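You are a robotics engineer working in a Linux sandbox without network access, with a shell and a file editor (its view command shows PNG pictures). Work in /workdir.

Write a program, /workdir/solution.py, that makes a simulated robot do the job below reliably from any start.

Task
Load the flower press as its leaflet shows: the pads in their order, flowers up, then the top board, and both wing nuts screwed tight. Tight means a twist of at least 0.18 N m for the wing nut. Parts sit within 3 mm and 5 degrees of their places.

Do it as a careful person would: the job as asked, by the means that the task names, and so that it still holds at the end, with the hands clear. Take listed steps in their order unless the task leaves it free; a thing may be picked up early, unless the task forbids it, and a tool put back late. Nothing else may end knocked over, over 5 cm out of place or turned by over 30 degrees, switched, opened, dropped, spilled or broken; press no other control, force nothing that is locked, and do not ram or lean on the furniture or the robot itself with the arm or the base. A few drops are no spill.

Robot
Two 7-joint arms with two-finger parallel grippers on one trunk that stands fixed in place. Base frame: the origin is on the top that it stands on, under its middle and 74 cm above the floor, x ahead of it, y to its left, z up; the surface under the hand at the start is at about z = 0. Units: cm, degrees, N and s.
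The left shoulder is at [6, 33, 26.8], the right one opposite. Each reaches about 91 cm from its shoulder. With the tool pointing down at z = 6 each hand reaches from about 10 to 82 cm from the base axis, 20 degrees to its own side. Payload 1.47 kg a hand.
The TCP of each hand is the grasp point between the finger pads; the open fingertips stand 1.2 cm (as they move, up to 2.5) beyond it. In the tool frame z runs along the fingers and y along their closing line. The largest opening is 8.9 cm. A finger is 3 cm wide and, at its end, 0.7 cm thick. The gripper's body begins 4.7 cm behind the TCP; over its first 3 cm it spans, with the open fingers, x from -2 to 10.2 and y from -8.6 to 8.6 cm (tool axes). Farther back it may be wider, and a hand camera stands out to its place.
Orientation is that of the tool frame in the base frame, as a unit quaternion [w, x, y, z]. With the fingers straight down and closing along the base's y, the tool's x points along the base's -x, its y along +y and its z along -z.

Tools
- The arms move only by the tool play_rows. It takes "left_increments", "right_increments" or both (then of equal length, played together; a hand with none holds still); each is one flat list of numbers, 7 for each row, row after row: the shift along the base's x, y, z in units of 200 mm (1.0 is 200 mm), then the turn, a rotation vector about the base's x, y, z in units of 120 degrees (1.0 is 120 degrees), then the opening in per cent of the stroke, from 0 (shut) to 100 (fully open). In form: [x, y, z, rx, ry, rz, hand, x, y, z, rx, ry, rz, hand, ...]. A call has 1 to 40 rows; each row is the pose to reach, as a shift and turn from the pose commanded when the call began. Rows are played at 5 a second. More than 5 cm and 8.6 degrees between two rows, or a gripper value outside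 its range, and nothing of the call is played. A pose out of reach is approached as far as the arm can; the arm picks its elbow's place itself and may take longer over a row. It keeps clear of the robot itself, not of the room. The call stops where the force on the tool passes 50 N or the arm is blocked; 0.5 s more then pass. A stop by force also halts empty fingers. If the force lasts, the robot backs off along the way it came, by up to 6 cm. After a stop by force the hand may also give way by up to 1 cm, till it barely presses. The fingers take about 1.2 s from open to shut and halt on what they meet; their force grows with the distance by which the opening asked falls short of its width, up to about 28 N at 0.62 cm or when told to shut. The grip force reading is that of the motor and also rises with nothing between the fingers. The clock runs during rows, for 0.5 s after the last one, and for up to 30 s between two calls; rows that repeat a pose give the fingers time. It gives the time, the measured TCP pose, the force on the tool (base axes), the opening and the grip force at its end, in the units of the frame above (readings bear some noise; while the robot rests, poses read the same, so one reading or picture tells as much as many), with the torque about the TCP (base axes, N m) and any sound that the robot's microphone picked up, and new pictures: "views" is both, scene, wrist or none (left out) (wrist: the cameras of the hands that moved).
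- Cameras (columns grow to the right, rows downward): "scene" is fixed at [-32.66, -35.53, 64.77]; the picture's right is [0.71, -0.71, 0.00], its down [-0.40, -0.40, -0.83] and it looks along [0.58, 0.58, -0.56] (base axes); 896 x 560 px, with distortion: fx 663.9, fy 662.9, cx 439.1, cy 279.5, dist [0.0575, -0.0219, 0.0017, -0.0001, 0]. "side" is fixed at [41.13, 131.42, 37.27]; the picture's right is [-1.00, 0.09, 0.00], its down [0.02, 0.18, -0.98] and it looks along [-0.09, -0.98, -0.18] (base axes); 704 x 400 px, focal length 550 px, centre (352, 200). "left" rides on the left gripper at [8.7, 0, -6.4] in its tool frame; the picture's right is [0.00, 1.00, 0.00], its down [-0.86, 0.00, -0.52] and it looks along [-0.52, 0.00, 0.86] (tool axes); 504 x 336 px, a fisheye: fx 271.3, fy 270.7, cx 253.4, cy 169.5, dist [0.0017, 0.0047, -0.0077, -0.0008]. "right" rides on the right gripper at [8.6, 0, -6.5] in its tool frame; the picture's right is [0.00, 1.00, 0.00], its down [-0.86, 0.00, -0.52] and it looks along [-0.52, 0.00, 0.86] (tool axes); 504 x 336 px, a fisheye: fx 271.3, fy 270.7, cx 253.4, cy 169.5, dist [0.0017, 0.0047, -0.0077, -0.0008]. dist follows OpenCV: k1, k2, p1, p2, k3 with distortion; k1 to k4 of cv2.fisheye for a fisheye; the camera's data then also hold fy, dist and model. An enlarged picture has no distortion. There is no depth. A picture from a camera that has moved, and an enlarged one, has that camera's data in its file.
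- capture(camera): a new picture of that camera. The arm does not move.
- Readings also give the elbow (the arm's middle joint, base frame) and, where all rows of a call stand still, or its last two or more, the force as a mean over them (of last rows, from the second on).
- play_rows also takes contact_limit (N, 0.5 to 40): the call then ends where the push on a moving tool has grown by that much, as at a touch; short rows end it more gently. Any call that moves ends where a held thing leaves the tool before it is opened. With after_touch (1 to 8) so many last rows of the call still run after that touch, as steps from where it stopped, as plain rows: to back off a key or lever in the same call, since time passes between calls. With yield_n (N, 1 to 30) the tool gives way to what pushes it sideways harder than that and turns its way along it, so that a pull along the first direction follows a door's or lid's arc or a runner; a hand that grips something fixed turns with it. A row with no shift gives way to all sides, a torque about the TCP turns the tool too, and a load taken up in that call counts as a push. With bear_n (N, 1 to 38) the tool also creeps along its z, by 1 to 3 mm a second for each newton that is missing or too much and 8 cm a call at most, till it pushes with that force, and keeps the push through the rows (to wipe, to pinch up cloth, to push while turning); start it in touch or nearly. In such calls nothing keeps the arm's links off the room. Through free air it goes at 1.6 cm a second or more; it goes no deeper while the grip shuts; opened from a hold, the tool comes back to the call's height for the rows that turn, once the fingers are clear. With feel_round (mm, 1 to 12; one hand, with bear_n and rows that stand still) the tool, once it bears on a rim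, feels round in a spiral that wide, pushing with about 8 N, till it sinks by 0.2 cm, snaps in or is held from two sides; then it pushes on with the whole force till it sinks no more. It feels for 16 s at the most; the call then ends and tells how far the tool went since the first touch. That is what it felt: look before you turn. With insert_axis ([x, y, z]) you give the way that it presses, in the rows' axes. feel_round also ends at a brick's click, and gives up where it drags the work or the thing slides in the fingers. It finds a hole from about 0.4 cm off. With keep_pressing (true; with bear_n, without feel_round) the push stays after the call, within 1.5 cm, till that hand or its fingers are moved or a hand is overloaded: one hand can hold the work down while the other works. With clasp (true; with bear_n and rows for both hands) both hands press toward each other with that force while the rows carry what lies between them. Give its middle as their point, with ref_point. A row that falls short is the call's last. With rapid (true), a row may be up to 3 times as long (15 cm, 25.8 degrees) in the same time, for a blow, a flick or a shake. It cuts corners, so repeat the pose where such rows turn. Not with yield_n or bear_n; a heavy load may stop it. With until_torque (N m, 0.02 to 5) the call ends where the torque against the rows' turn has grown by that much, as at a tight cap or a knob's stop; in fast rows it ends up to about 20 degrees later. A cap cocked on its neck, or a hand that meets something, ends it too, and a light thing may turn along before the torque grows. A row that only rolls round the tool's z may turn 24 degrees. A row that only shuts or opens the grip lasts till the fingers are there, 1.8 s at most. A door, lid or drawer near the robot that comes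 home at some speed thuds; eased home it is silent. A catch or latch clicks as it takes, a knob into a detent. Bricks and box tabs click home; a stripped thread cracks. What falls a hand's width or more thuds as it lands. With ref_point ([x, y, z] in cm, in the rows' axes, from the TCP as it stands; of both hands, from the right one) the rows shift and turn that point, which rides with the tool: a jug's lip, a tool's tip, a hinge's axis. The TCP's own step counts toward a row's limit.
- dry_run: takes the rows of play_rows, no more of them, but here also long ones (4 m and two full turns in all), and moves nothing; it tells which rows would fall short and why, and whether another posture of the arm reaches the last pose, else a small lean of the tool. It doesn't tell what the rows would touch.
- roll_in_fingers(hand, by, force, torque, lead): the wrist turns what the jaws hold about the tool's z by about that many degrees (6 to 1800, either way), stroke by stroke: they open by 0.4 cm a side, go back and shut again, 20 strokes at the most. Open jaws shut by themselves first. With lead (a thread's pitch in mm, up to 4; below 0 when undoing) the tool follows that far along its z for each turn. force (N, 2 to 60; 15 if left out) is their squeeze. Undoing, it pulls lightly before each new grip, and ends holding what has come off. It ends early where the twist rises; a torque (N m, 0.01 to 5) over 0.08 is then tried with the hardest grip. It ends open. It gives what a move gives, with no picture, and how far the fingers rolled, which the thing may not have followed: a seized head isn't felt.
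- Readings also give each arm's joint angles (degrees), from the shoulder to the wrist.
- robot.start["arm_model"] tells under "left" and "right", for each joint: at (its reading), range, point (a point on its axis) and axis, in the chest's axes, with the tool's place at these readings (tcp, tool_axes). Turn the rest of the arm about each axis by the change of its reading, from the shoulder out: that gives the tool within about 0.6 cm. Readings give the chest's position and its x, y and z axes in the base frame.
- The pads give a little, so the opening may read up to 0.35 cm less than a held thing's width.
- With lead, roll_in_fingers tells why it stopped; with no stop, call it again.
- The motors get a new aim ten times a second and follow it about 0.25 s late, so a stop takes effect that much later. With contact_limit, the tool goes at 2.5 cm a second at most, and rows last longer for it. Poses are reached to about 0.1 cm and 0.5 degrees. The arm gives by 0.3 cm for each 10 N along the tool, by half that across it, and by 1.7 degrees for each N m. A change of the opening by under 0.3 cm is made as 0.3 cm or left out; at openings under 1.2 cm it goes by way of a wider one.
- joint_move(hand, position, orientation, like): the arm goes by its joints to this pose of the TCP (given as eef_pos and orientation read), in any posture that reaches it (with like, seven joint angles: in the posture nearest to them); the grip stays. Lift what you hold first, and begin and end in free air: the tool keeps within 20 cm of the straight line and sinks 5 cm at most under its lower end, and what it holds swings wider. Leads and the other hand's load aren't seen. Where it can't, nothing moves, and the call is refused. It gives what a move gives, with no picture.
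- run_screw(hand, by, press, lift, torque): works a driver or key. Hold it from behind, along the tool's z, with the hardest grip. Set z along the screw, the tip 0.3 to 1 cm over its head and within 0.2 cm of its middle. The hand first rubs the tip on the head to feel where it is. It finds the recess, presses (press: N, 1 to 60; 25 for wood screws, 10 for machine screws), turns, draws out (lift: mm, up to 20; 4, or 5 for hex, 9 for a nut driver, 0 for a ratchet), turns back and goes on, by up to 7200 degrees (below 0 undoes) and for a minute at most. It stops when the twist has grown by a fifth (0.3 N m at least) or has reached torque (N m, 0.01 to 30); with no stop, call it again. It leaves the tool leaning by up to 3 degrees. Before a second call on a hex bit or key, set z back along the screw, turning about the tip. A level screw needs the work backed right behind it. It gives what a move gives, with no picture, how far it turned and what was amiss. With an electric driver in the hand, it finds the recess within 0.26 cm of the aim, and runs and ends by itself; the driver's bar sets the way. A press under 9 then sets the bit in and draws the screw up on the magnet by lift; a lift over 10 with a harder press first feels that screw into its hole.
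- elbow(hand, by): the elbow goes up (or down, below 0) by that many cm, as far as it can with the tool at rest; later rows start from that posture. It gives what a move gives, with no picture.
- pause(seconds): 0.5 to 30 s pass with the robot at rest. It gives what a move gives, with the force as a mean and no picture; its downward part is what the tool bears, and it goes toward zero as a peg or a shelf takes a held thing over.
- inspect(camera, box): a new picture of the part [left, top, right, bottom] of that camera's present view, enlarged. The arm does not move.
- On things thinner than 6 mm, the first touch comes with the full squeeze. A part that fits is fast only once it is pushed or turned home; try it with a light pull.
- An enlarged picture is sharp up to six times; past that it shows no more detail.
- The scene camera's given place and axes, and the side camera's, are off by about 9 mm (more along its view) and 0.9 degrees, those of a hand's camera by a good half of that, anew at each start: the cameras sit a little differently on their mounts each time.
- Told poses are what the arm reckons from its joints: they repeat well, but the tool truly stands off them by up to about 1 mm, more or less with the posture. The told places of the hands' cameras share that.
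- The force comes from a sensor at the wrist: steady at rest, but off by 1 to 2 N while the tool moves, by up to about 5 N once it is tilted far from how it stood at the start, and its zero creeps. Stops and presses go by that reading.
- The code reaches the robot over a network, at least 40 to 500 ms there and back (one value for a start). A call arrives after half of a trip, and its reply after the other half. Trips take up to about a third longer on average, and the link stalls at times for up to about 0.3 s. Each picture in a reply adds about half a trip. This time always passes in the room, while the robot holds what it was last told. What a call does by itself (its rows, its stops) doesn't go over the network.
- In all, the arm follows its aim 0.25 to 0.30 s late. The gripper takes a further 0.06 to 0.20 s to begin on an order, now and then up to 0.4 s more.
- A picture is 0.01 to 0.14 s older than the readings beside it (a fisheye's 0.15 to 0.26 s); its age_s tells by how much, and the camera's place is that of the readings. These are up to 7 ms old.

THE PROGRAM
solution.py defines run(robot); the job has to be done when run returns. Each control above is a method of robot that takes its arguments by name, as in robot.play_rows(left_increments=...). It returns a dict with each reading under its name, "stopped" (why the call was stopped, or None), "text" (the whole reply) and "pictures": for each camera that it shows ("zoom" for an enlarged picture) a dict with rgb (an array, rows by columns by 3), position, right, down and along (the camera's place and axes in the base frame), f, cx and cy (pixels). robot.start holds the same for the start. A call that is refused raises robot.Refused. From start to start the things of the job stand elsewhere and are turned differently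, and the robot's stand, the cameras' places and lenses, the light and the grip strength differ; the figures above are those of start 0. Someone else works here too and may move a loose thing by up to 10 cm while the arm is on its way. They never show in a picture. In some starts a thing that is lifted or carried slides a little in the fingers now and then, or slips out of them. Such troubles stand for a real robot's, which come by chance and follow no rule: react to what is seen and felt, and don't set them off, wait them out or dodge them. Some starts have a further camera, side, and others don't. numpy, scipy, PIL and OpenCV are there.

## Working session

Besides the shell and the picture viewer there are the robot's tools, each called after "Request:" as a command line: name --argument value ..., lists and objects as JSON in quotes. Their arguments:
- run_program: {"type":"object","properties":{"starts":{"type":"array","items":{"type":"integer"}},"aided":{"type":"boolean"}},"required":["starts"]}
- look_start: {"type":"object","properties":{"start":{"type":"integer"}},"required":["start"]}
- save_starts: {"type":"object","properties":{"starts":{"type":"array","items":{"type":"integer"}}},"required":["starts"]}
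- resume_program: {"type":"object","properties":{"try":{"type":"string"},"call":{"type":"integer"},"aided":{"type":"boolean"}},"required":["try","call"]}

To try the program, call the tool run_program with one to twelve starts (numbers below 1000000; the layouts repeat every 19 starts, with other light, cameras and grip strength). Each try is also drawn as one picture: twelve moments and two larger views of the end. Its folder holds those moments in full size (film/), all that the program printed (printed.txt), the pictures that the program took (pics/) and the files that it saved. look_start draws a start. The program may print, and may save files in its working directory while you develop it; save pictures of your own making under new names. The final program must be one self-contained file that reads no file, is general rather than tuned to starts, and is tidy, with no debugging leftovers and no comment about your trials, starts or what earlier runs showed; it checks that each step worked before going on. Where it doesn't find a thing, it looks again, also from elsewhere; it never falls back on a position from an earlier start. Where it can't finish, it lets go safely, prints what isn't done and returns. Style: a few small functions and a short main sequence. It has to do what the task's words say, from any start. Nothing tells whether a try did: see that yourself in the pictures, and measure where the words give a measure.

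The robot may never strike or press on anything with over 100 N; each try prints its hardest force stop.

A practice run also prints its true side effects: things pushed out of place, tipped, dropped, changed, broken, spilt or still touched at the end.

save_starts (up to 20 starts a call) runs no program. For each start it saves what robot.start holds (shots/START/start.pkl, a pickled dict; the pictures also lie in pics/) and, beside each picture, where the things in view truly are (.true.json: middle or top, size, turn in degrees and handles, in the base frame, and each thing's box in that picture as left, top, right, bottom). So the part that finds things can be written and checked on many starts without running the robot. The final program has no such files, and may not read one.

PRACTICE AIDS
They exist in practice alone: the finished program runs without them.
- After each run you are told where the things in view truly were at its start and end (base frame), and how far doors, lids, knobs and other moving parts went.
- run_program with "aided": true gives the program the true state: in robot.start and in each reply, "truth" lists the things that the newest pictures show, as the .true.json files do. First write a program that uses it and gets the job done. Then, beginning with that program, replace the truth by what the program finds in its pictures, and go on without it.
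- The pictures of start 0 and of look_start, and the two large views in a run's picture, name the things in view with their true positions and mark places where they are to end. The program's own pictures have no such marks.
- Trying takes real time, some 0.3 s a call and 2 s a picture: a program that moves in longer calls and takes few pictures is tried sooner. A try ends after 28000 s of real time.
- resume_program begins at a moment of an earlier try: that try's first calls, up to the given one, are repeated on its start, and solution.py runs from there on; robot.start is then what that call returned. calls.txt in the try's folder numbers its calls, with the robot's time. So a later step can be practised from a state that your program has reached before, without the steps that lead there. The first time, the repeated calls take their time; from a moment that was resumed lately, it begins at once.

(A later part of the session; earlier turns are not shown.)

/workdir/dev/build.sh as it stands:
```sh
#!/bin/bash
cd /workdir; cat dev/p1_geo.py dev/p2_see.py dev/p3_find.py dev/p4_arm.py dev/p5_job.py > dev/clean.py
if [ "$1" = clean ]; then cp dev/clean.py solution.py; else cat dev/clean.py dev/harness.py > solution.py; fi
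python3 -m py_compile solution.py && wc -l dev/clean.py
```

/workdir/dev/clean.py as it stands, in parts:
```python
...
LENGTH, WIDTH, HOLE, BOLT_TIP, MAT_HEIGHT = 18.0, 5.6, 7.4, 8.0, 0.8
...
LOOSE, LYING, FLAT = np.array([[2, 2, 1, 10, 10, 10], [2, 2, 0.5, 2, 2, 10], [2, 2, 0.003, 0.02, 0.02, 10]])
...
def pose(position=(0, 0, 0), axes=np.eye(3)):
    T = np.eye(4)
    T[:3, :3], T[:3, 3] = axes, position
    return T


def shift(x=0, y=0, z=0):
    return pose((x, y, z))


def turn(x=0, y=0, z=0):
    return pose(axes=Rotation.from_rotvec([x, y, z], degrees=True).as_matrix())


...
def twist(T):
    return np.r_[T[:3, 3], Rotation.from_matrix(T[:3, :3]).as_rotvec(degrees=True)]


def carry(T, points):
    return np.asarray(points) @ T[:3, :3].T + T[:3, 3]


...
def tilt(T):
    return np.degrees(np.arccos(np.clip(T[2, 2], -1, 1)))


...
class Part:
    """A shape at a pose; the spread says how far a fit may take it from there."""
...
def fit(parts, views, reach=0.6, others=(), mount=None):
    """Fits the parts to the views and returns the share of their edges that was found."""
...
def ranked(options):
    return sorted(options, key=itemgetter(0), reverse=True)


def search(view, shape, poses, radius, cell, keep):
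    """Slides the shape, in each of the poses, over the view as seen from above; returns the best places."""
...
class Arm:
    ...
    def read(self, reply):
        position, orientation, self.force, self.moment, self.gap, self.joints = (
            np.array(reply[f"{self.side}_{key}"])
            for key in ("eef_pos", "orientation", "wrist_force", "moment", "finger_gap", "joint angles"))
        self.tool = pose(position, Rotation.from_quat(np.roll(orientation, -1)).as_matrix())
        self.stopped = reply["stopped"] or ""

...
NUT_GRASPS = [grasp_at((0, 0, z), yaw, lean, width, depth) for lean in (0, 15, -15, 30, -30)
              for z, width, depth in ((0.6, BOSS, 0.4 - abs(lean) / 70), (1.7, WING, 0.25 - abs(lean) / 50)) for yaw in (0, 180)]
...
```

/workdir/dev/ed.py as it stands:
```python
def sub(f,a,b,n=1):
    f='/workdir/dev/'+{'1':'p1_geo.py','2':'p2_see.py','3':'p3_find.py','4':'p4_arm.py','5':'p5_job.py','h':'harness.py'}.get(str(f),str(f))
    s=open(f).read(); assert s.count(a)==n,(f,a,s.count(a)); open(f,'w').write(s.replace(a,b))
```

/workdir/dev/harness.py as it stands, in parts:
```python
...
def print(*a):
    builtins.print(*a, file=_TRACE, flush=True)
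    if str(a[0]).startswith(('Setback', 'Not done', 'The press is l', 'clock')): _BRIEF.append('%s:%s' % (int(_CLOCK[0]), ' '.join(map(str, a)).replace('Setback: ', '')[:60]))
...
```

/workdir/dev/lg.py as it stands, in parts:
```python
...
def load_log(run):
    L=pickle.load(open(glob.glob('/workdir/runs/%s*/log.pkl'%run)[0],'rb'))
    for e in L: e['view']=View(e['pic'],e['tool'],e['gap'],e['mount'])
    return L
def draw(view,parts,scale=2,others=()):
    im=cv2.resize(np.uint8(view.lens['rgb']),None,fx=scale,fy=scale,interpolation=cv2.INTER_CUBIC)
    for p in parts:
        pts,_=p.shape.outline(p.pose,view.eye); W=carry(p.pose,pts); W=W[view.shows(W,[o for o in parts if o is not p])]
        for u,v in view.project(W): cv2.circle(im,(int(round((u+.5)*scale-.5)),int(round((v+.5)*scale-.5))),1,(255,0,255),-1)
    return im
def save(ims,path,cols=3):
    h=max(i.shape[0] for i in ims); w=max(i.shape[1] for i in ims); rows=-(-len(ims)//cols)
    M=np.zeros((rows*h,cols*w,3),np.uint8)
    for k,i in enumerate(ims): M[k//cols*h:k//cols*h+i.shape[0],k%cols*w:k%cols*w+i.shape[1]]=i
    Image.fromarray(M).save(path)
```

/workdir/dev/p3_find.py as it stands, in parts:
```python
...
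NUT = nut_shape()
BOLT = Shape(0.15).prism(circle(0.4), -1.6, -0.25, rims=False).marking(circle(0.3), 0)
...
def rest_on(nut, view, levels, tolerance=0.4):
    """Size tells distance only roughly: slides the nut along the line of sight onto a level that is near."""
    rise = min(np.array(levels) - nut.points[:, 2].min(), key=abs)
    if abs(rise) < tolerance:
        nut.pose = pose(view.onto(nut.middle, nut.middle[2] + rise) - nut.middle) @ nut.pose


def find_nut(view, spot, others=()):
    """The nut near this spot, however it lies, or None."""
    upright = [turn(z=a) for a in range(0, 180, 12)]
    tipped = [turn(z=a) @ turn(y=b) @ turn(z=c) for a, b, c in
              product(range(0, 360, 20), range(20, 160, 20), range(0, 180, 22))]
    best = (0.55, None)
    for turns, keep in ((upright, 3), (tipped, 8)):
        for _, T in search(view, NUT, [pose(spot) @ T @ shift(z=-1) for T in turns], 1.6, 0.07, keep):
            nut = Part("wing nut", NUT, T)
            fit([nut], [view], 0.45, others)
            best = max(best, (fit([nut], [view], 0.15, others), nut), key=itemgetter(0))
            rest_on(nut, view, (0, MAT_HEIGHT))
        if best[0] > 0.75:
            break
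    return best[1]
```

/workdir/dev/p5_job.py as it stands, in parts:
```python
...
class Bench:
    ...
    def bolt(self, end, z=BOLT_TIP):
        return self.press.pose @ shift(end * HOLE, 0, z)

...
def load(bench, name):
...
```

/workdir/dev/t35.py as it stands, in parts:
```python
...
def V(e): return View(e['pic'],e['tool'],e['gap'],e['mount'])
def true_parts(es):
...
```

View /workdir/v/a.png

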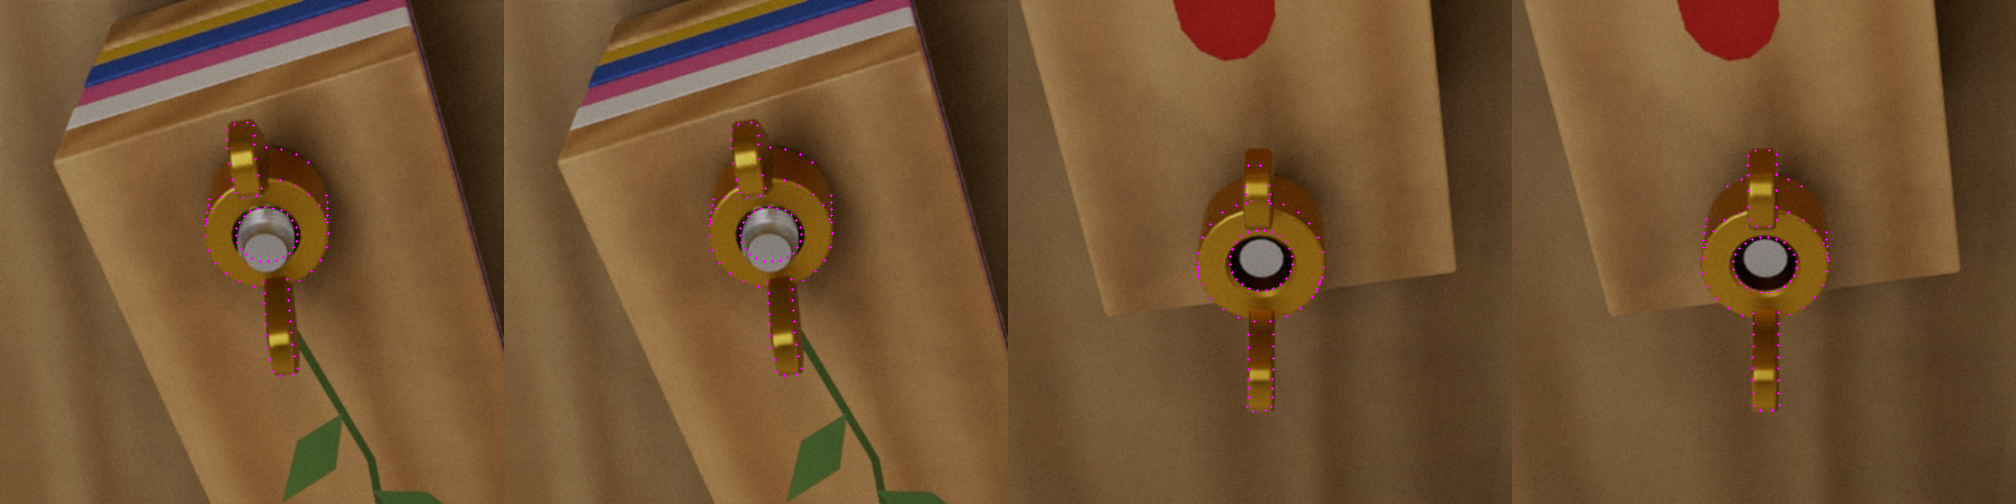

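```bash
cd /workdir/dev && cat > t41.py <<'EOF'
from t39 import *
ims=[];H=[]
for s in (19,26,34,24,21,23):
    L=load_log('011_start%d'%s)
    for i,e in enumerate(L):
        if 'thread_nut' in e['tag']:
            e.pop('view'); H.append((s,i,e))
pickle.dump(H,open('heldnuts.pkl','wb'))
for s,i,e in H:
    if s==34 and i>110: continue
    v=V(e); parts,nuts=true_parts([e]); n=min(nuts,key=lambda n:norm(v.tool[:3,3]-n['centre']))
    nut=Part('n',NUT,v.tool@inv(NUT_GRASPS[0].pose)); fit([nut],[v],.5); sh=fit([nut],[v],.12)
    ims.append(cv2.resize(draw(v,[nut],1),(400,400))); print(s,i,'%.2f'%sh,n['centre'],n['yaw'],n['tilt'],carry(nut.pose,[0,0,1.1])-n['centre'])
save(ims,'/workdir/v/a.png',5)
EOF
python3 t41.py
```

```text
19 130 0.76 [24.8, -17.3, 11.6] -90.0 1 [ 0.12 -0.2  -0.11]
19 140 0.78 [24.6, -17.4, 10.6] -90.0 1 [ 0.15 -0.14 -0.1 ]
19 218 0.67 [28.0, -30.7, 10.6] 90.0 1 [-0.08  0.04 -0.04]
26 80 0.62 [28.0, -20.1, 10.6] -90.0 0 [0.18 0.25 0.29]
26 108 0.64 [28.2, -20.1, 11.3] -90.0 1 [0.22 0.21 0.28]
26 128 0.64 [28.3, -19.7, 11.7] -90.0 1 [ 0.18  0.08 -0.  ]
26 162 0.57 [28.2, -19.9, 10.5] -90.0 4 [ 0.17 -0.03  0.08]
34 56 0.81 [23.5, -17.7, 10.6] -90.0 2 [ 0.16 -0.1  -0.07]
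34 98 0.40 [37.9, -13.9, 10.5] 91.0 3 [ 0.27 -0.33  2.08]
24 84 0.91 [26.6, -20.2, 10.0] 90.0 2 [-0.02  0.2  -0.08]
24 88 0.78 [41.3, -21.8, 10.6] 90.0 1 [0.19 0.06 0.06]
21 55 0.91 [24.7, -24.2, 10.6] -90.0 1 [ 0.09 -0.26 -0.02]
23 70 0.43 [22.5, -12.3, 11.2] 90.0 10 [ 0.05 -0.21  0.65]
23 79 0.82 [22.5, -12.2, 10.5] -90.0 1 [ 0.05 -0.14  0.1 ]
23 91 0.82 [36.8, -9.1, 10.5] 90.0 2 [ 0.02 -0.1   0.1 ]
```

View /workdir/v/a.png

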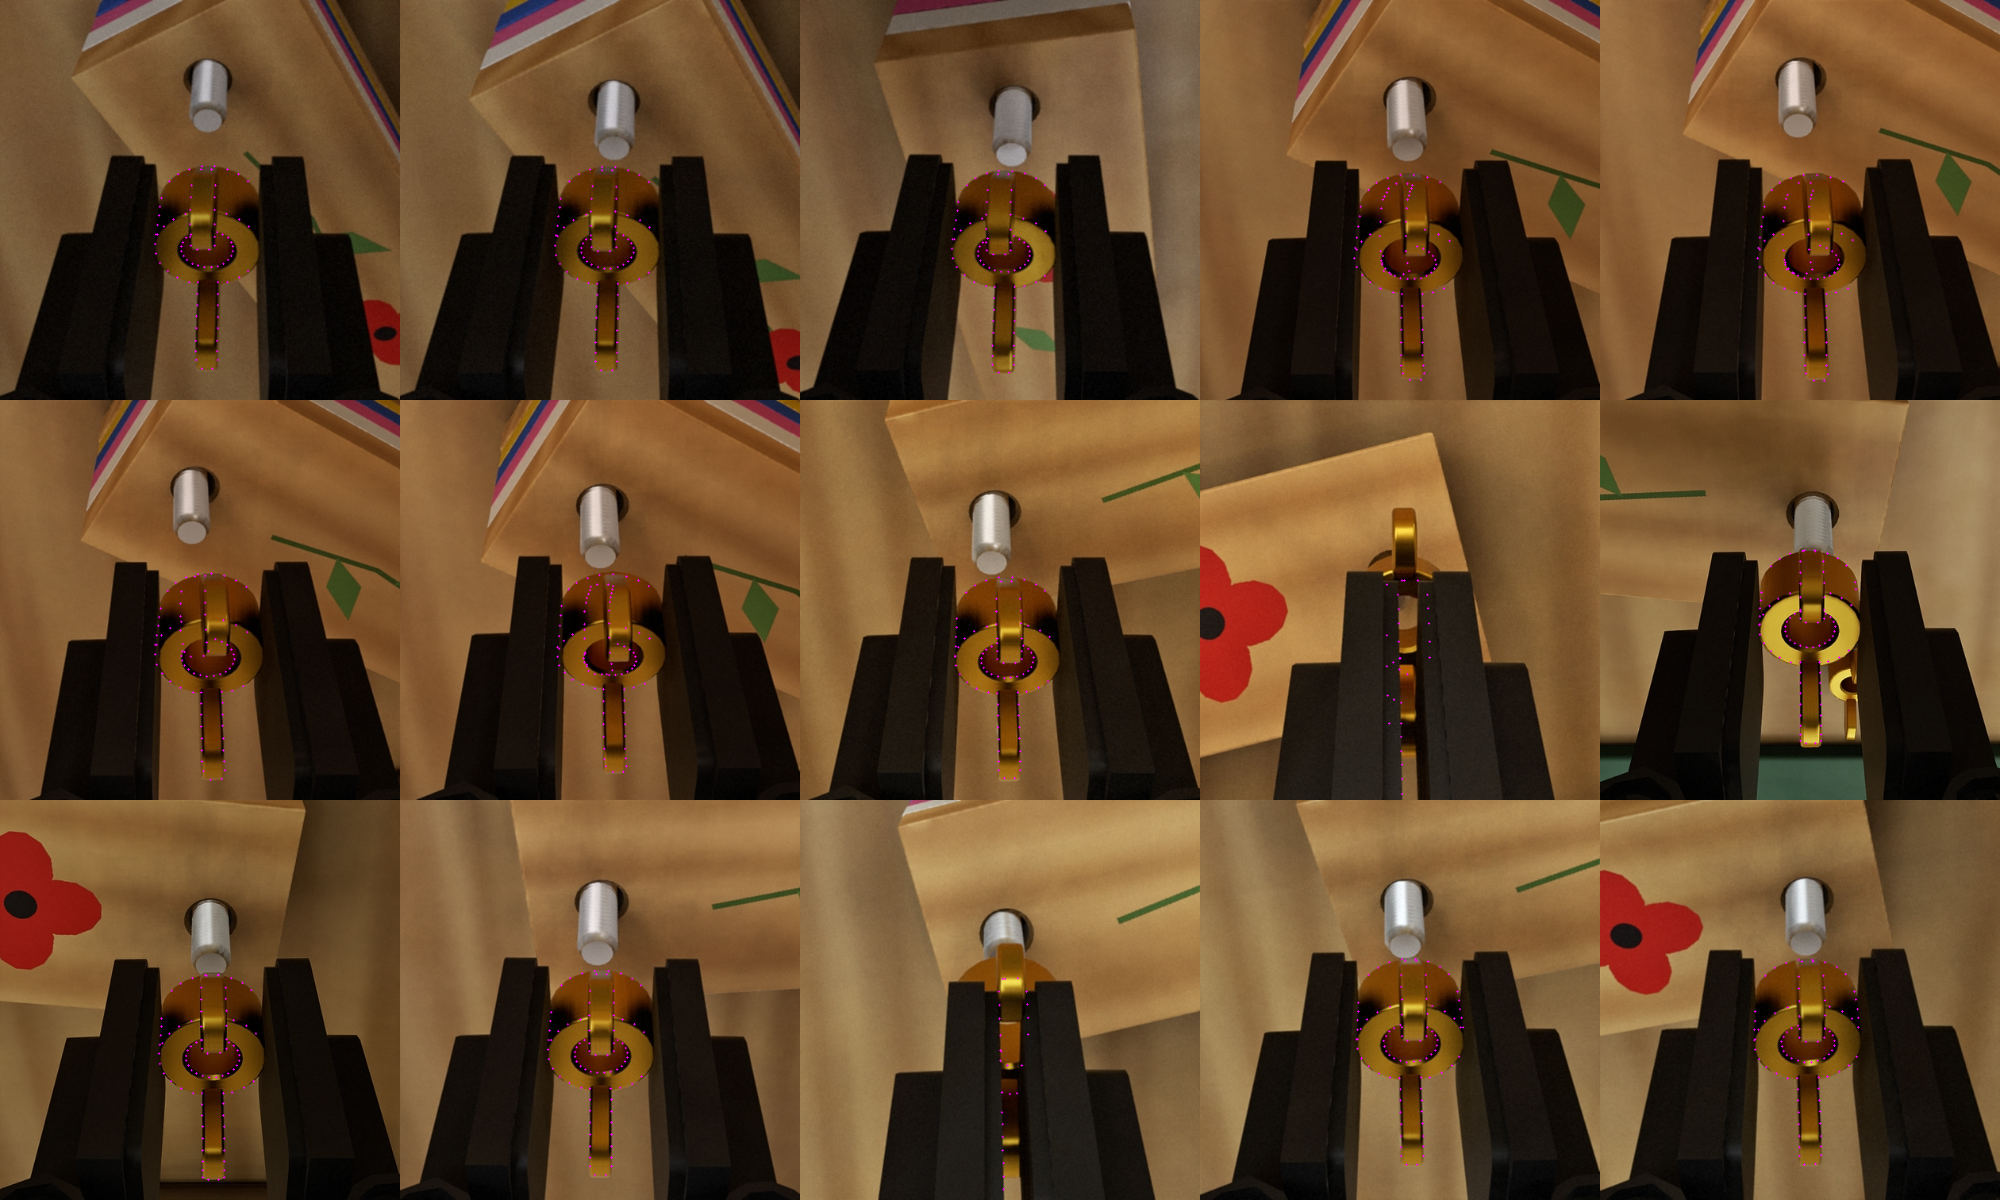

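```bash
cd /workdir/dev && python3 - <<'EOF'
from ed import sub
s=open('p3_find.py').read(); a=s.index('def find_nut(')
s=s[:a]+'''def locate(part, view, poses, radius, others=(), keep=6):
    """Puts a small part where it fits best within the radius of the poses; returns the share of its edges found."""
    best = (0, part.pose)
    for _, part.pose in search(view, part.shape, poses, radius, 0.07, keep):
        fit([part], [view], 0.35, others)
        best = max(best, (fit([part], [view], 0.12, others), part.pose), key=itemgetter(0))
    share, part.pose = best
    return share


def find_nut(view, spot, others=()):
    """The nut near this spot, however it lies, or None."""
    upright = [turn(z=a) for a in range(0, 180, 6)]
    tipped = [turn(z=a) @ turn(y=b) @ turn(z=c) for a, b, c in
              product(range(0, 360, 20), range(20, 160, 20), range(0, 180, 22))]
    found = [(0.62, None)]
    for turns in (upright, tipped):
        nut = Part("wing nut", NUT, pose(spot))
        found.append((locate(nut, view, [pose(spot) @ T @ shift(z=-1) for T in turns], 1.6, others, 10), nut))
        rest_on(nut, view, (0, MAT_HEIGHT))
        if found[-1][0] > 0.75:
            break
    return ranked(found)[0][1]
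'''
open('p3_find.py','w').write(s)
EOF
./build.sh; cat > t42.py <<'EOF'
from t35 import *
import time
H=pickle.load(open('heldnuts.pkl','rb'))
for s,i,e in H:
    v=V(e)
    if e['gap']<1: continue
    parts,nuts=true_parts([e]); n=min(nuts,key=lambda n:norm(v.tool[:3,3]-n['centre'])); t=time.time()
    T=v.tool@inv(NUT_GRASPS[0].pose); nut=Part('n',NUT,T); sh=locate(nut,v,[T@turn(z=a) for a in (0,-4,4)],0.8)
    P=parts[0].pose; tips=[carry(P,[x,0,8]) for x in (-HOLE,HOLE)]; tip=min(tips,key=lambda p:norm(p-v.tool[:3,3])); bolt=Part('b',BOLT,pose(tip+[.3,.2,0]),FLAT); sb=locate(bolt,v,[bolt.pose],1.0,[nut])
    print(s,i,'%.2f'%sh,twist(inv(T)@nut.pose),'err',carry(nut.pose,[0,0,1.1])-n['centre'],'bolt %.2f'%sb,bolt.pose[:3,3]-tip,'%.1fs'%(time.time()-t))
bad=0;n_=0
for s,i,e in Z:
    if 'find_nuts' in e['tag'] or 'grip_nut' in e['tag']:
        v=V(e); parts,nuts=true_parts([e]); spot=carry(v.tool,[-2,0,12]) if 'find_nuts' in e['tag'] else carry(v.tool,[0,0,9])
        nut=find_nut(v,spot,parts); near=[n for n in nuts if norm(spot-n['centre'])<2]; n_+=1
        ok=(not near) if nut is None else any(norm(carry(nut.pose,[0,0,1.1])-n['centre'])<.7 and abs(tilt(nut.pose)-n['tilt'])<10 for n in nuts)
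        if not ok: print('BAD',s,i,nut and tilt(nut.pose),near)
print(n_)
EOF
python3 t42.py; cat t21.py; python3 t21.py | cut -c1-220
```

```text
1121 dev/clean.py
19 130 0.76 [-0.19 -0.15 -0.13  0.27  0.59  0.02] err [ 0.12 -0.21 -0.11] bolt 0.99 [ 0.07 -0.15  0.  ] 0.1s
19 140 0.78 [-0.1  -0.15 -0.09  0.34  0.44 -0.26] err [ 0.15 -0.14 -0.1 ] bolt 1.00 [ 0.07 -0.11  0.  ] 0.1s
19 218 0.67 [-0.05 -0.09 -0.03 -0.28  0.87  0.24] err [-0.08  0.04 -0.04] bolt 1.00 [-0.19 -0.03  0.  ] 0.1s
26 80 0.84 [-0.06 -0.22 -0.15  0.51  0.84 -0.19] err [ 0.24 -0.06 -0.11] bolt 0.94 [ 0.21 -0.    0.  ] 0.1s
26 108 0.84 [-0.03 -0.25 -0.07  0.77  1.62  0.17] err [ 0.29 -0.03 -0.04] bolt 1.00 [ 0.22 -0.02  0.  ] 0.2s
26 128 0.89 [-0.02 -0.24 -0.1   0.61  1.39 -0.16] err [ 0.25 -0.01 -0.09] bolt 0.99 [ 0.2  -0.02  0.  ] 0.1s
26 162 0.80 [-0.04 -0.24 -0.09  0.12 -2.38 -0.13] err [ 0.25 -0.08 -0.07] bolt 1.00 [ 0.2  -0.02  0.  ] 0.1s
34 56 0.83 [-0.2  -0.15 -0.05  0.29 -0.72  0.97] err [ 0.16 -0.1  -0.07] bolt 1.00 [0.17 0.01 0.  ] 0.1s
34 171 0.87 [ 0.24 -0.14 -0.02  0.39  5.04  0.69] err [ 0.2  -0.07 -0.06] bolt 0.54 [ 0.18  0.86 -0.  ] 0.1s
34 182 0.86 [-0.13 -0.12 -0.37  1.18  8.79  0.71] err [0.18 0.03 0.02] bolt 0.00 [0.3 0.2 0. ] 0.1s
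24 84 0.92 [-0.2  -0.06 -0.66  0.98 -1.21 -0.47] err [-0.02  0.2  -0.08] bolt 0.57 [-0.07  0.11 -0.  ] 0.2s
24 88 0.78 [ 0.1  -0.14  0.07  0.29 -0.23 -0.25] err [0.19 0.06 0.06] bolt 0.94 [0.15 0.06 0.  ] 0.1s
21 55 0.89 [-0.11 -0.06 -0.02  0.71 -0.47 -0.28] err [ 0.09 -0.26 -0.02] bolt 1.00 [ 0.06 -0.19  0.  ] 0.1s
23 79 0.84 [ 0.07 -0.01 -0.04  0.5  -0.2  -0.05] err [ 0.05 -0.14  0.1 ] bolt 0.99 [-0.01 -0.09  0.  ] 0.2s
23 91 0.80 [-0.01 -0.01  0.    0.85 -0.29  0.12] err [ 0.02 -0.1   0.1 ] bolt 0.92 [ 0.04 -0.13  0.  ] 0.1s
BAD 19 165 22.272471572669815 [{'name': 'wing nut', 'centre': [25.0, -16.6, 7.5], 'size': [3.9, 1.8, 2.2], 'yaw': -81.0, 'tilt': 0, 'foot_top_z': [6.4, 8.6]}]
BAD 34 18 3.73429501142966 [{'name': 'wing nut', 'centre': [21.1, 19.5, 1.9], 'size': [3.9, 1.8, 2.2], 'yaw': 73.0, 'tilt': 0, 'foot_top_z': [0.8, 3.0]}]
166
exec(open('/workdir/dev/t20.py').read().split("if __name__")[0])
b=bench_for(0); print(b.right.posture(shift(27,-33,56)@facing(0)), b.left.forward(np.array([60,0,-110,80,0,100,0.]))[0][:3,3])
for k in(5,7,8,11,14,15,17):
    b=bench_for(k); b.press.pose=b.plan(b.press,BOLT_GRASPS,b.places(b.press)[:80],(b.left,b.right))[2]
    def rel(part,grasps,goals):
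        t=time.time(); p=b.plan(part,grasps,goals,(b.left,b.right))
        print(k,'%.1fs'%(time.time()-t),show(part,p),part.middle,'tilt %.0f'%tilt(part.pose),p and 'w%.1f hand tilt %.0f -> %s resid %.0f hand %.0f'%(p[1].width,180-tilt(part.pose@p[1].pose),p[2][:3,3],tilt(p[2]),180-tilt(p[2]@p[1].pose)))
    b.relocate=rel
    if k==5: del b.slabs[ORDER[0]],b.slabs[ORDER[1]]; b.set_aside(b.slabs[ORDER[2]],SLAB_GRASPS); continue
    b.slabs={}; b.layers=list(KINDS); b.press.shape=stack_shape(b.layers)
    for n in b.nuts:
        if b.plan(n,NUT_GRASPS,[pose(b.bolt(1,7.25)[:3,3])@turn(z=y) for y in(90,-90)],[b.left]) is None: b.set_aside(n,NUT_GRASPS+TURNING_GRASPS)
    if k==7:
        n=b.nuts[0]
        for yaw in range(0,360,60):
            n.pose=shift(30,0,0)@turn(z=yaw)@turn(x=124 if yaw<180 else 90); n.pose=shift(z=.8*0-n.points[:,2].min()+lookup(b.ground,n.middle))@n.pose; n.pose=shift(y=8)@n.pose; n.pose=shift(z=.8-n.points[:,2].min())@n.pose; b.set_aside(n,NUT_GRASPS+TURNING_GRASPS)
None [35.1 67.7 45. ]
5 0.2s dog :r[0.  2.3 0. ] [14.4 18.4  1.4] tilt 0 w5.6 hand tilt 0 -> [32.  10.   0.8] resid 0 hand 0
7 0.2s wing:l[  0.    0.5 -90.7] [11.4 -5.8  1. ] tilt 124 w3.9 hand tilt 4 -> [30.   4.   1.7] resid 90 hand 30
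7 0.4s wing:l[  0.    0.2 -97.5] [30.   7.3  1.7] tilt 124 w3.9 hand tilt 6 -> [30.   4.   1.7] resid 90 hand 40
7 0.4s wing:l[  0.    0.2 -97.5] [30.6  7.7  1.7] tilt 124 w3.9 hand tilt 6 -> [30.   4.   1.7] resid 90 hand 40
7 0.4s wing:l[  0.    0.2 -97.5] [30.6  8.3  1.7] tilt 124 w3.9 hand tilt 6 -> [30.   4.   1.7] resid 90 hand 40
7 0.4s wing:l[  0.    2.3 -54.3] [30.   8.8  1.7] tilt 90 w3.9 hand tilt 20 -> [30.  4.  1.] resid 12 hand 58
7 0.4s wing:l[  0.    2.3 -54.3] [29.3  8.4  1.7] tilt 90 w3.9 hand tilt 20 -> [30.  4.  1.] resid 12 hand 58
7 0.4s wing:l[  0.    2.3 -54.3] [29.3  7.6  1.7] tilt 90 w3.9 hand tilt 20 -> [30.  4.  1.] resid 12 hand 58
14 0.2s wing:l[ 0.   2.8 39. ] [13.5 12.2  1.2] tilt 38 w3.9 hand tilt 12 -> [28.   2.   0.2] resid 12 hand 38
```

```bash
cd /workdir/dev && cat > t43.py <<'EOF'
from t35 import *
R=[]
upright = [turn(z=a) for a in range(0, 180, 6)]
for s,i,e in Z:
    if 'find_nuts' in e['tag'] or 'grip_nut' in e['tag']:
        v=V(e); parts,nuts=true_parts([e]); spot=carry(v.tool,[-2,0,12]) if 'find_nuts' in e['tag'] else carry(v.tool,[0,0,9])
        near=[n for n in nuts if norm(spot-n['centre'])<2]
        nut = Part("wing nut", NUT, pose(spot)); sh=locate(nut, v, [pose(spot) @ T @ shift(z=-1) for T in upright], 1.6, parts, 10)
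        d=carry(nut.pose,[0,0,1.1])-near[0]['centre'] if near else np.zeros(3)
        R.append((s,i,near[0]['tilt'] if near else -1,sh,tilt(nut.pose),*d))
R=np.array(R); U=R[R[:,2]==0]; print(U[np.argsort(U[:,3])][:6]); print(U[np.argsort(U[:,7])][[0,1,2,3,-3,-2,-1]]); print(U[:,5:].mean(0),U[:,5:].std(0)); print(R[R[:,2]>0]); print(R[R[:,2]<0][:,3].max())
EOF
python3 t43.py
```

```text
[[ 19.   165.     0.     0.69   0.94   0.16  -0.06   0.08]
 [ 19.   250.     0.     0.81   0.58  -0.07   0.01   0.11]
 [ 19.   155.     0.     0.81   0.62   0.14  -0.11   0.13]
 [ 19.   128.     0.     0.82   0.42  -0.1   -0.05   0.14]
 [ 19.   162.     0.     0.83   1.01   0.09   0.1    0.21]
 [ 19.   251.     0.     0.83   1.18   0.12   0.05   0.22]]
[[ 19.   214.     0.     0.94   2.35  -0.17   0.35  -0.58]
 [ 34.    18.     0.     0.88   3.73   0.05   0.34  -0.35]
 [ 34.   180.     0.     0.88   3.44   0.03   0.35  -0.34]
 [ 26.    38.     0.     0.95   2.52  -0.05   0.05  -0.25]
 [ 24.   109.     0.     0.86   1.09  -0.12   0.02   0.38]
 [ 21.    79.     0.     0.89   1.41  -0.14  -0.21   0.4 ]
 [ 24.   118.     0.     0.91   0.41  -0.08   0.13   0.44]]
[-0.    0.02  0.12] [0.12 0.12 0.16]
[[ 26.     6.   124.     0.28   4.55   0.54  -0.28   0.78]
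 [ 26.    27.   124.     0.32   3.97   0.91   0.32   0.9 ]
 [ 26.   172.   124.     0.32   3.64  -0.27   0.74   0.81]]
0.3815421760082245
```

```bash
cd /workdir && grep -v "^   \." runs/011_start24/trace.txt | grep -v -E "find_nut|^      (wing|plain|butter)" | cut -c1-170 | sed -n '12,100p'
```

```text
120.7 survey [7.5s] mount [-0.78  0.04  0.18  0.22  0.3   0.65] layers 1
      press [ 33.99 -20.85   4.  ] y173 t0 F err [ 0.09  0.05 -0.  ] y-0.1 t0
      top bo [33.79 -0.57  1.43] y-0 t0 err [0.09 0.03 0.03] y-0.0 t0
      dog ro [14.48 18.48  1.24] y50 t0 err [ 0.08  0.08 -0.06] y-0.4 t0
      cornfl [33.82 35.43  1.26] y-0 t0 err [ 0.12  0.03 -0.04] y-0.1 t0
120.7 set_out_base [0.0s] ==> True {}
120.7 plan [0.2s] buttercup pad left grasp [ 0.    0.    2.28 -0.    0.    0.  ] w5.6 goal [ 33.99 -20.85   1.6 ] y-7 t0
128.3 look_again [0.1s] butter [33.77  8.4   1.25] y-0 t0 F err [ 0.07  0.   -0.05] y-0.1 t0
149.9 thread_slab [0.1s] True grip [ 0.03  0.04  2.23  0.25 -0.15  0.22] press press [ 33.93 -20.88   4.  ] y-7 t0 F err [ 0.03  0.02 -0.  ] y-0.4 t0
155.5 appraise_press [0.1s] 2 0.90 press [ 34.   -20.85   4.  ] y-7 t0 F err [0.1  0.05 0.  ] y-0.2 t0
155.5 load [0.6s] ==> True {'name': 'buttercup pad'}
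155.5 plan [0.3s] cornflower pad left grasp [ 0.    0.    2.28 -0.    0.    0.  ] w5.6 goal [ 34.   -20.85   2.5 ] y-7 t0
162.8 look_again [0.1s] cornfl [33.75 35.42  1.25] y-0 t0 F err [ 0.05  0.02 -0.05] y-0.1 t0
Setback: the left arm fell short: stopped (left hand): the held thing left the tool; the commanded pose is now the measured one
214.1 appraise_press [1.5s] 2 0.70 press [ 34.06 -20.9    4.  ] y-7 t0 F err [0.16 0.   0.  ] y-0.3 t0
232.6 survey [10.5s] mount [-0.78  0.04  0.18  0.22  0.3   0.65] layers 2
      press [ 34.06 -20.9    4.  ] y-7 t0 F err [0.16 0.   0.  ] y-0.3 t0
      dog ro [14.49 18.48  1.21] y49 t0 err [ 0.09  0.08 -0.09] y-0.5 t0
      cornfl [36.21 -3.98  2.32] y-15 t21 err [0.11 0.02 0.02] y0.1 t21
      top bo [33.79 -0.59  1.42] y-0 t0 err [0.09 0.01 0.02] y-0.1 t0
232.6 plan [0.2s] cornflower pad left grasp [ 0.    0.    2.28 -0.    0.    0.  ] w5.6 goal [ 34.06 -20.9    2.5 ] y-7 t0
240.8 look_again [0.1s] cornfl [36.14 -3.97  2.2 ] y-15 t20 err [ 0.04  0.03 -0.1 ] y0.1 t21
260.0 thread_slab [0.1s] True grip [-0.01  0.04  2.21 -0.75 -0.01  0.  ] press press [ 33.92 -20.89   4.  ] y-7 t0 F err [0.02 0.01 0.  ] y-0.4 t0
265.4 appraise_press [0.1s] 3 0.93 press [ 33.95 -20.89   4.  ] y-7 t0 F err [ 0.05  0.01 -0.  ] y-0.4 t0
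265.4 load [0.6s] ==> True {'name': 'cornflower pad'}
265.4 plan [0.1s] dog rose pad none
265.4 plan [0.2s] dog rose pad right grasp [ 0.    0.    2.28 -0.    0.    0.  ] w5.6 goal [32.  10.   0.8] y-0 t0
Setback: the dog rose pad slipped from the fingers
330.9 appraise_press [0.2s] 3 0.78 press [ 34.06 -20.91   4.  ] y-8 t0 F err [ 0.16 -0.01  0.  ] y-0.5 t0
348.2 survey [8.7s] mount [-0.78  0.04  0.18  0.22  0.3   0.65] layers 3
      press [ 34.06 -20.91   4.  ] y-8 t0 F err [ 0.16 -0.01  0.  ] y-0.5 t0
      top bo [33.8  -0.56  1.44] y-0 t0 err [0.1  0.04 0.04] y-0.0 t0
      dog ro [13.77 19.08  1.23] y49 t6 err [0.07 0.08 0.03] y-0.3 t5
348.2 plan [0.1s] dog rose pad none
348.2 plan [0.1s] dog rose pad right grasp [-2.    0.    2.28 -0.    0.    0.  ] w5.6 goal [32.  10.   0.8] y-0 t0
387.3 load [0.5s] ==> False {'name': 'dog rose pad'}
416.3 appraise_press [0.2s] 3 0.79 press [ 34.04 -20.9    4.  ] y-7 t0 F err [ 0.14 -0.    0.  ] y-0.3 t0
436.6 survey [10.2s] mount [-0.78  0.04  0.18  0.22  0.3   0.65] layers 3
      press [ 34.04 -20.9    4.  ] y-7 t0 F err [ 0.14 -0.    0.  ] y-0.3 t0
      top bo [33.8  -0.57  1.43] y-0 t0 err [0.1  0.03 0.03] y-0.1 t0
      dog ro [31.97 10.1   1.27] y0 t0 err [ 0.07  0.1  -0.03] y0.2 t0
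436.6 plan [0.2s] dog rose pad left grasp [ 0.    0.    2.28 -0.    0.    0.  ] w5.6 goal [ 34.04 -20.9    3.4 ] y-7 t0
443.9 look_again [0.1s] dog ro [31.92 10.05  1.25] y0 t0 F err [ 0.02  0.05 -0.05] y0.2 t0
Setback: the hand met something over the dog rose pad
473.6 appraise_press [0.3s] 3 0.77 press [ 34.02 -20.93   4.  ] y-7 t0 F err [ 0.12 -0.03  0.  ] y-0.5 t0
490.3 survey [7.3s] mount [-0.78  0.04  0.18  0.22  0.3   0.65] layers 3
      press [ 34.02 -20.93   4.  ] y-7 t0 F err [ 0.12 -0.03  0.  ] y-0.5 t0
      top bo [33.79 -0.58  1.37] y-0 t0 err [ 0.09  0.02 -0.03] y-0.0 t0
      dog ro [34.71 14.44  1.19] y1 t1 err [ 0.11  0.04 -0.11] y-0.4 t0
490.3 plan [0.2s] dog rose pad left grasp [ 0.    0.    2.28 -0.    0.    0.  ] w5.6 goal [ 34.02 -20.93   3.4 ] y-7 t0
497.6 look_again [0.1s] dog ro [34.66 14.4   1.27] y1 t0 err [ 0.06  0.   -0.03] y-0.4 t0
517.0 thread_slab [0.1s] True grip [ 0.06  0.    2.21  0.26 -0.45  0.19] press press [ 33.91 -20.94   4.  ] y-7 t0 F err [ 0.01 -0.04  0.  ] y-0.4 t0
522.3 appraise_press [0.1s] 4 0.86 press [ 33.91 -20.94   4.  ] y-7 t0 F err [ 0.01 -0.04 -0.  ] y-0.3 t0
522.3 load [0.6s] ==> True {'name': 'dog rose pad'}
522.3 plan [0.2s] plain pad left grasp [ 0.    0.    2.28 -0.    0.    0.  ] w5.6 goal [ 33.91 -20.94   4.3 ] y-7 t0
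529.1 look_again [0.1s] plain  [33.77 26.41  1.25] y-0 t0 F err [ 0.07  0.01 -0.05] y-0.1 t0
549.5 thread_slab [0.1s] False grip [ 0.13 -0.01  2.23 -0.28 -0.    0.04] press press [ 33.92 -20.99   4.  ] y-7 t0 F err [0.02 0.01 0.  ] y-1.3 t0
558.9 thread_slab [0.1s] True grip [ 0.17 -0.01  2.22 -0.05  1.91  0.05] press press [ 33.89 -21.07   4.  ] y-7 t0 F err [-0.01 -0.07 -0.  ] y0.1 t0
Setback: the press is not to be seen as it should be
596.2 appraise_press [0.3s] 5 0.80 press [ 34.01 -21.15   4.18] y-7 t7 err [ 0.11 -0.15  0.18] y0.3 t0
612.8 survey [8.6s] mount [-0.78  0.04  0.18  0.22  0.3   0.65] layers 5
      press [ 34.01 -21.15   4.18] y-7 t7 err [ 0.11 -0.15  0.18] y0.3 t0
      top bo [33.79 -0.55  1.42] y-0 t0 err [0.09 0.05 0.02] y-0.1 t0
612.8 load [0.0s] ==> True {'name': 'plain pad'}
612.8 plan [0.2s] top board left grasp [ 0.    0.    2.28 -0.    0.    0.  ] w5.6 goal [ 34.02 -21.     5.37] y-7 t7
620.4 look_again [0.1s] top bo [33.78 -0.59  1.4 ] y-0 t0 F err [ 0.08  0.01 -0.  ] y-0.1 t0
Setback: stopped in row 4 (left hand): the held thing left the tool; the commanded pose is now the measured one
662.8 appraise_press [0.2s] 5 0.82 press [ 34.  -21.1   4. ] y-7 t0 F err [ 0.1 -0.1  0. ] y0.2 t0
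677.1 survey [6.3s] mount [-0.78  0.04  0.18  0.22  0.3   0.65] layers 5
      press [ 34.  -21.1   4. ] y-7 t0 F err [ 0.1 -0.1  0. ] y0.2 t0
      top bo [33.9  -0.64  1.44] y1 t0 err [0.1  0.06 0.04] y-0.2 t0
677.1 plan [0.2s] top board left grasp [ 0.    0.    2.28 -0.    0.    0.  ] w5.6 goal [ 34.  -21.1   5.2] y-7 t0
685.0 look_again [0.1s] top bo [33.88 -0.65  1.4 ] y1 t0 F err [ 0.08  0.05 -0.  ] y-0.3 t0
703.4 thread_slab [0.1s] True grip [ 0.02  0.09  2.26 -3.53  0.25  0.24] press press [ 33.94 -21.1    4.  ] y-7 t0 F err [ 0.04 -0.1  -0.  ] y0.2 t0
708.7 appraise_press [0.2s] 5 0.79 press [ 33.99 -20.86   4.12] y-7 t2 err [0.09 0.14 0.12] y0.2 t0
Setback: the top board does not lie on the press
743.3 appraise_press [0.3s] 6 0.91 press [ 33.96 -21.04   4.  ] y-7 t0 F err [ 0.06 -0.04  0.  ] y0.3 t0
768.5 survey [8.7s] mount [-0.78  0.04  0.18  0.22  0.3   0.65] layers 6
      press [ 33.96 -21.04   4.  ] y-7 t0 F err [ 0.06 -0.04  0.  ] y0.3 t0
768.5 load [0.0s] ==> True {'name': 'top board'}
768.5 plan [0.1s] wing nut left grasp [ -0.    -0.     2.71  -0.    -0.   180.  ] w1.8 goal [ 26.61 -20.17   7.25] y90 t0
775.5 look_again [0.1s] wing n [35.21 -9.61  1.12] y137 t1 err [ 0.01 -0.01  0.02] y-0.2 t0
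     fit wing nut 0.95 in tool [-0.17 -0.06 -0.66  0.61 -1.12 -0.56]
     fit bolt 0.57 in tool [-0.23 -0.17 -1.51 -0.    0.16 -1.45]
795.2 thread_nut [0.1s] True bolt-seat [-0.13  0.18]
894.2 appraise_press [0.1s] 6 0.88 press [ 34.01 -20.89   4.  ] y-7 t0 F err [ 0.01  0.11 -0.  ] y0.3 t0
894.2 start_nut [0.9s] ==> True {'end': -1}
894.2 plan [0.1s] wing nut left grasp [ 0.    0.    2.71 -0.    0.    0.  ] w1.8 goal [ 41.36 -21.74   7.25] y90 t0
901.8 look_again [0.1s] wing n [25.12 -9.24  1.12] y86 t1 err [ 0.22 -0.04  0.02] y0.3 t0
```

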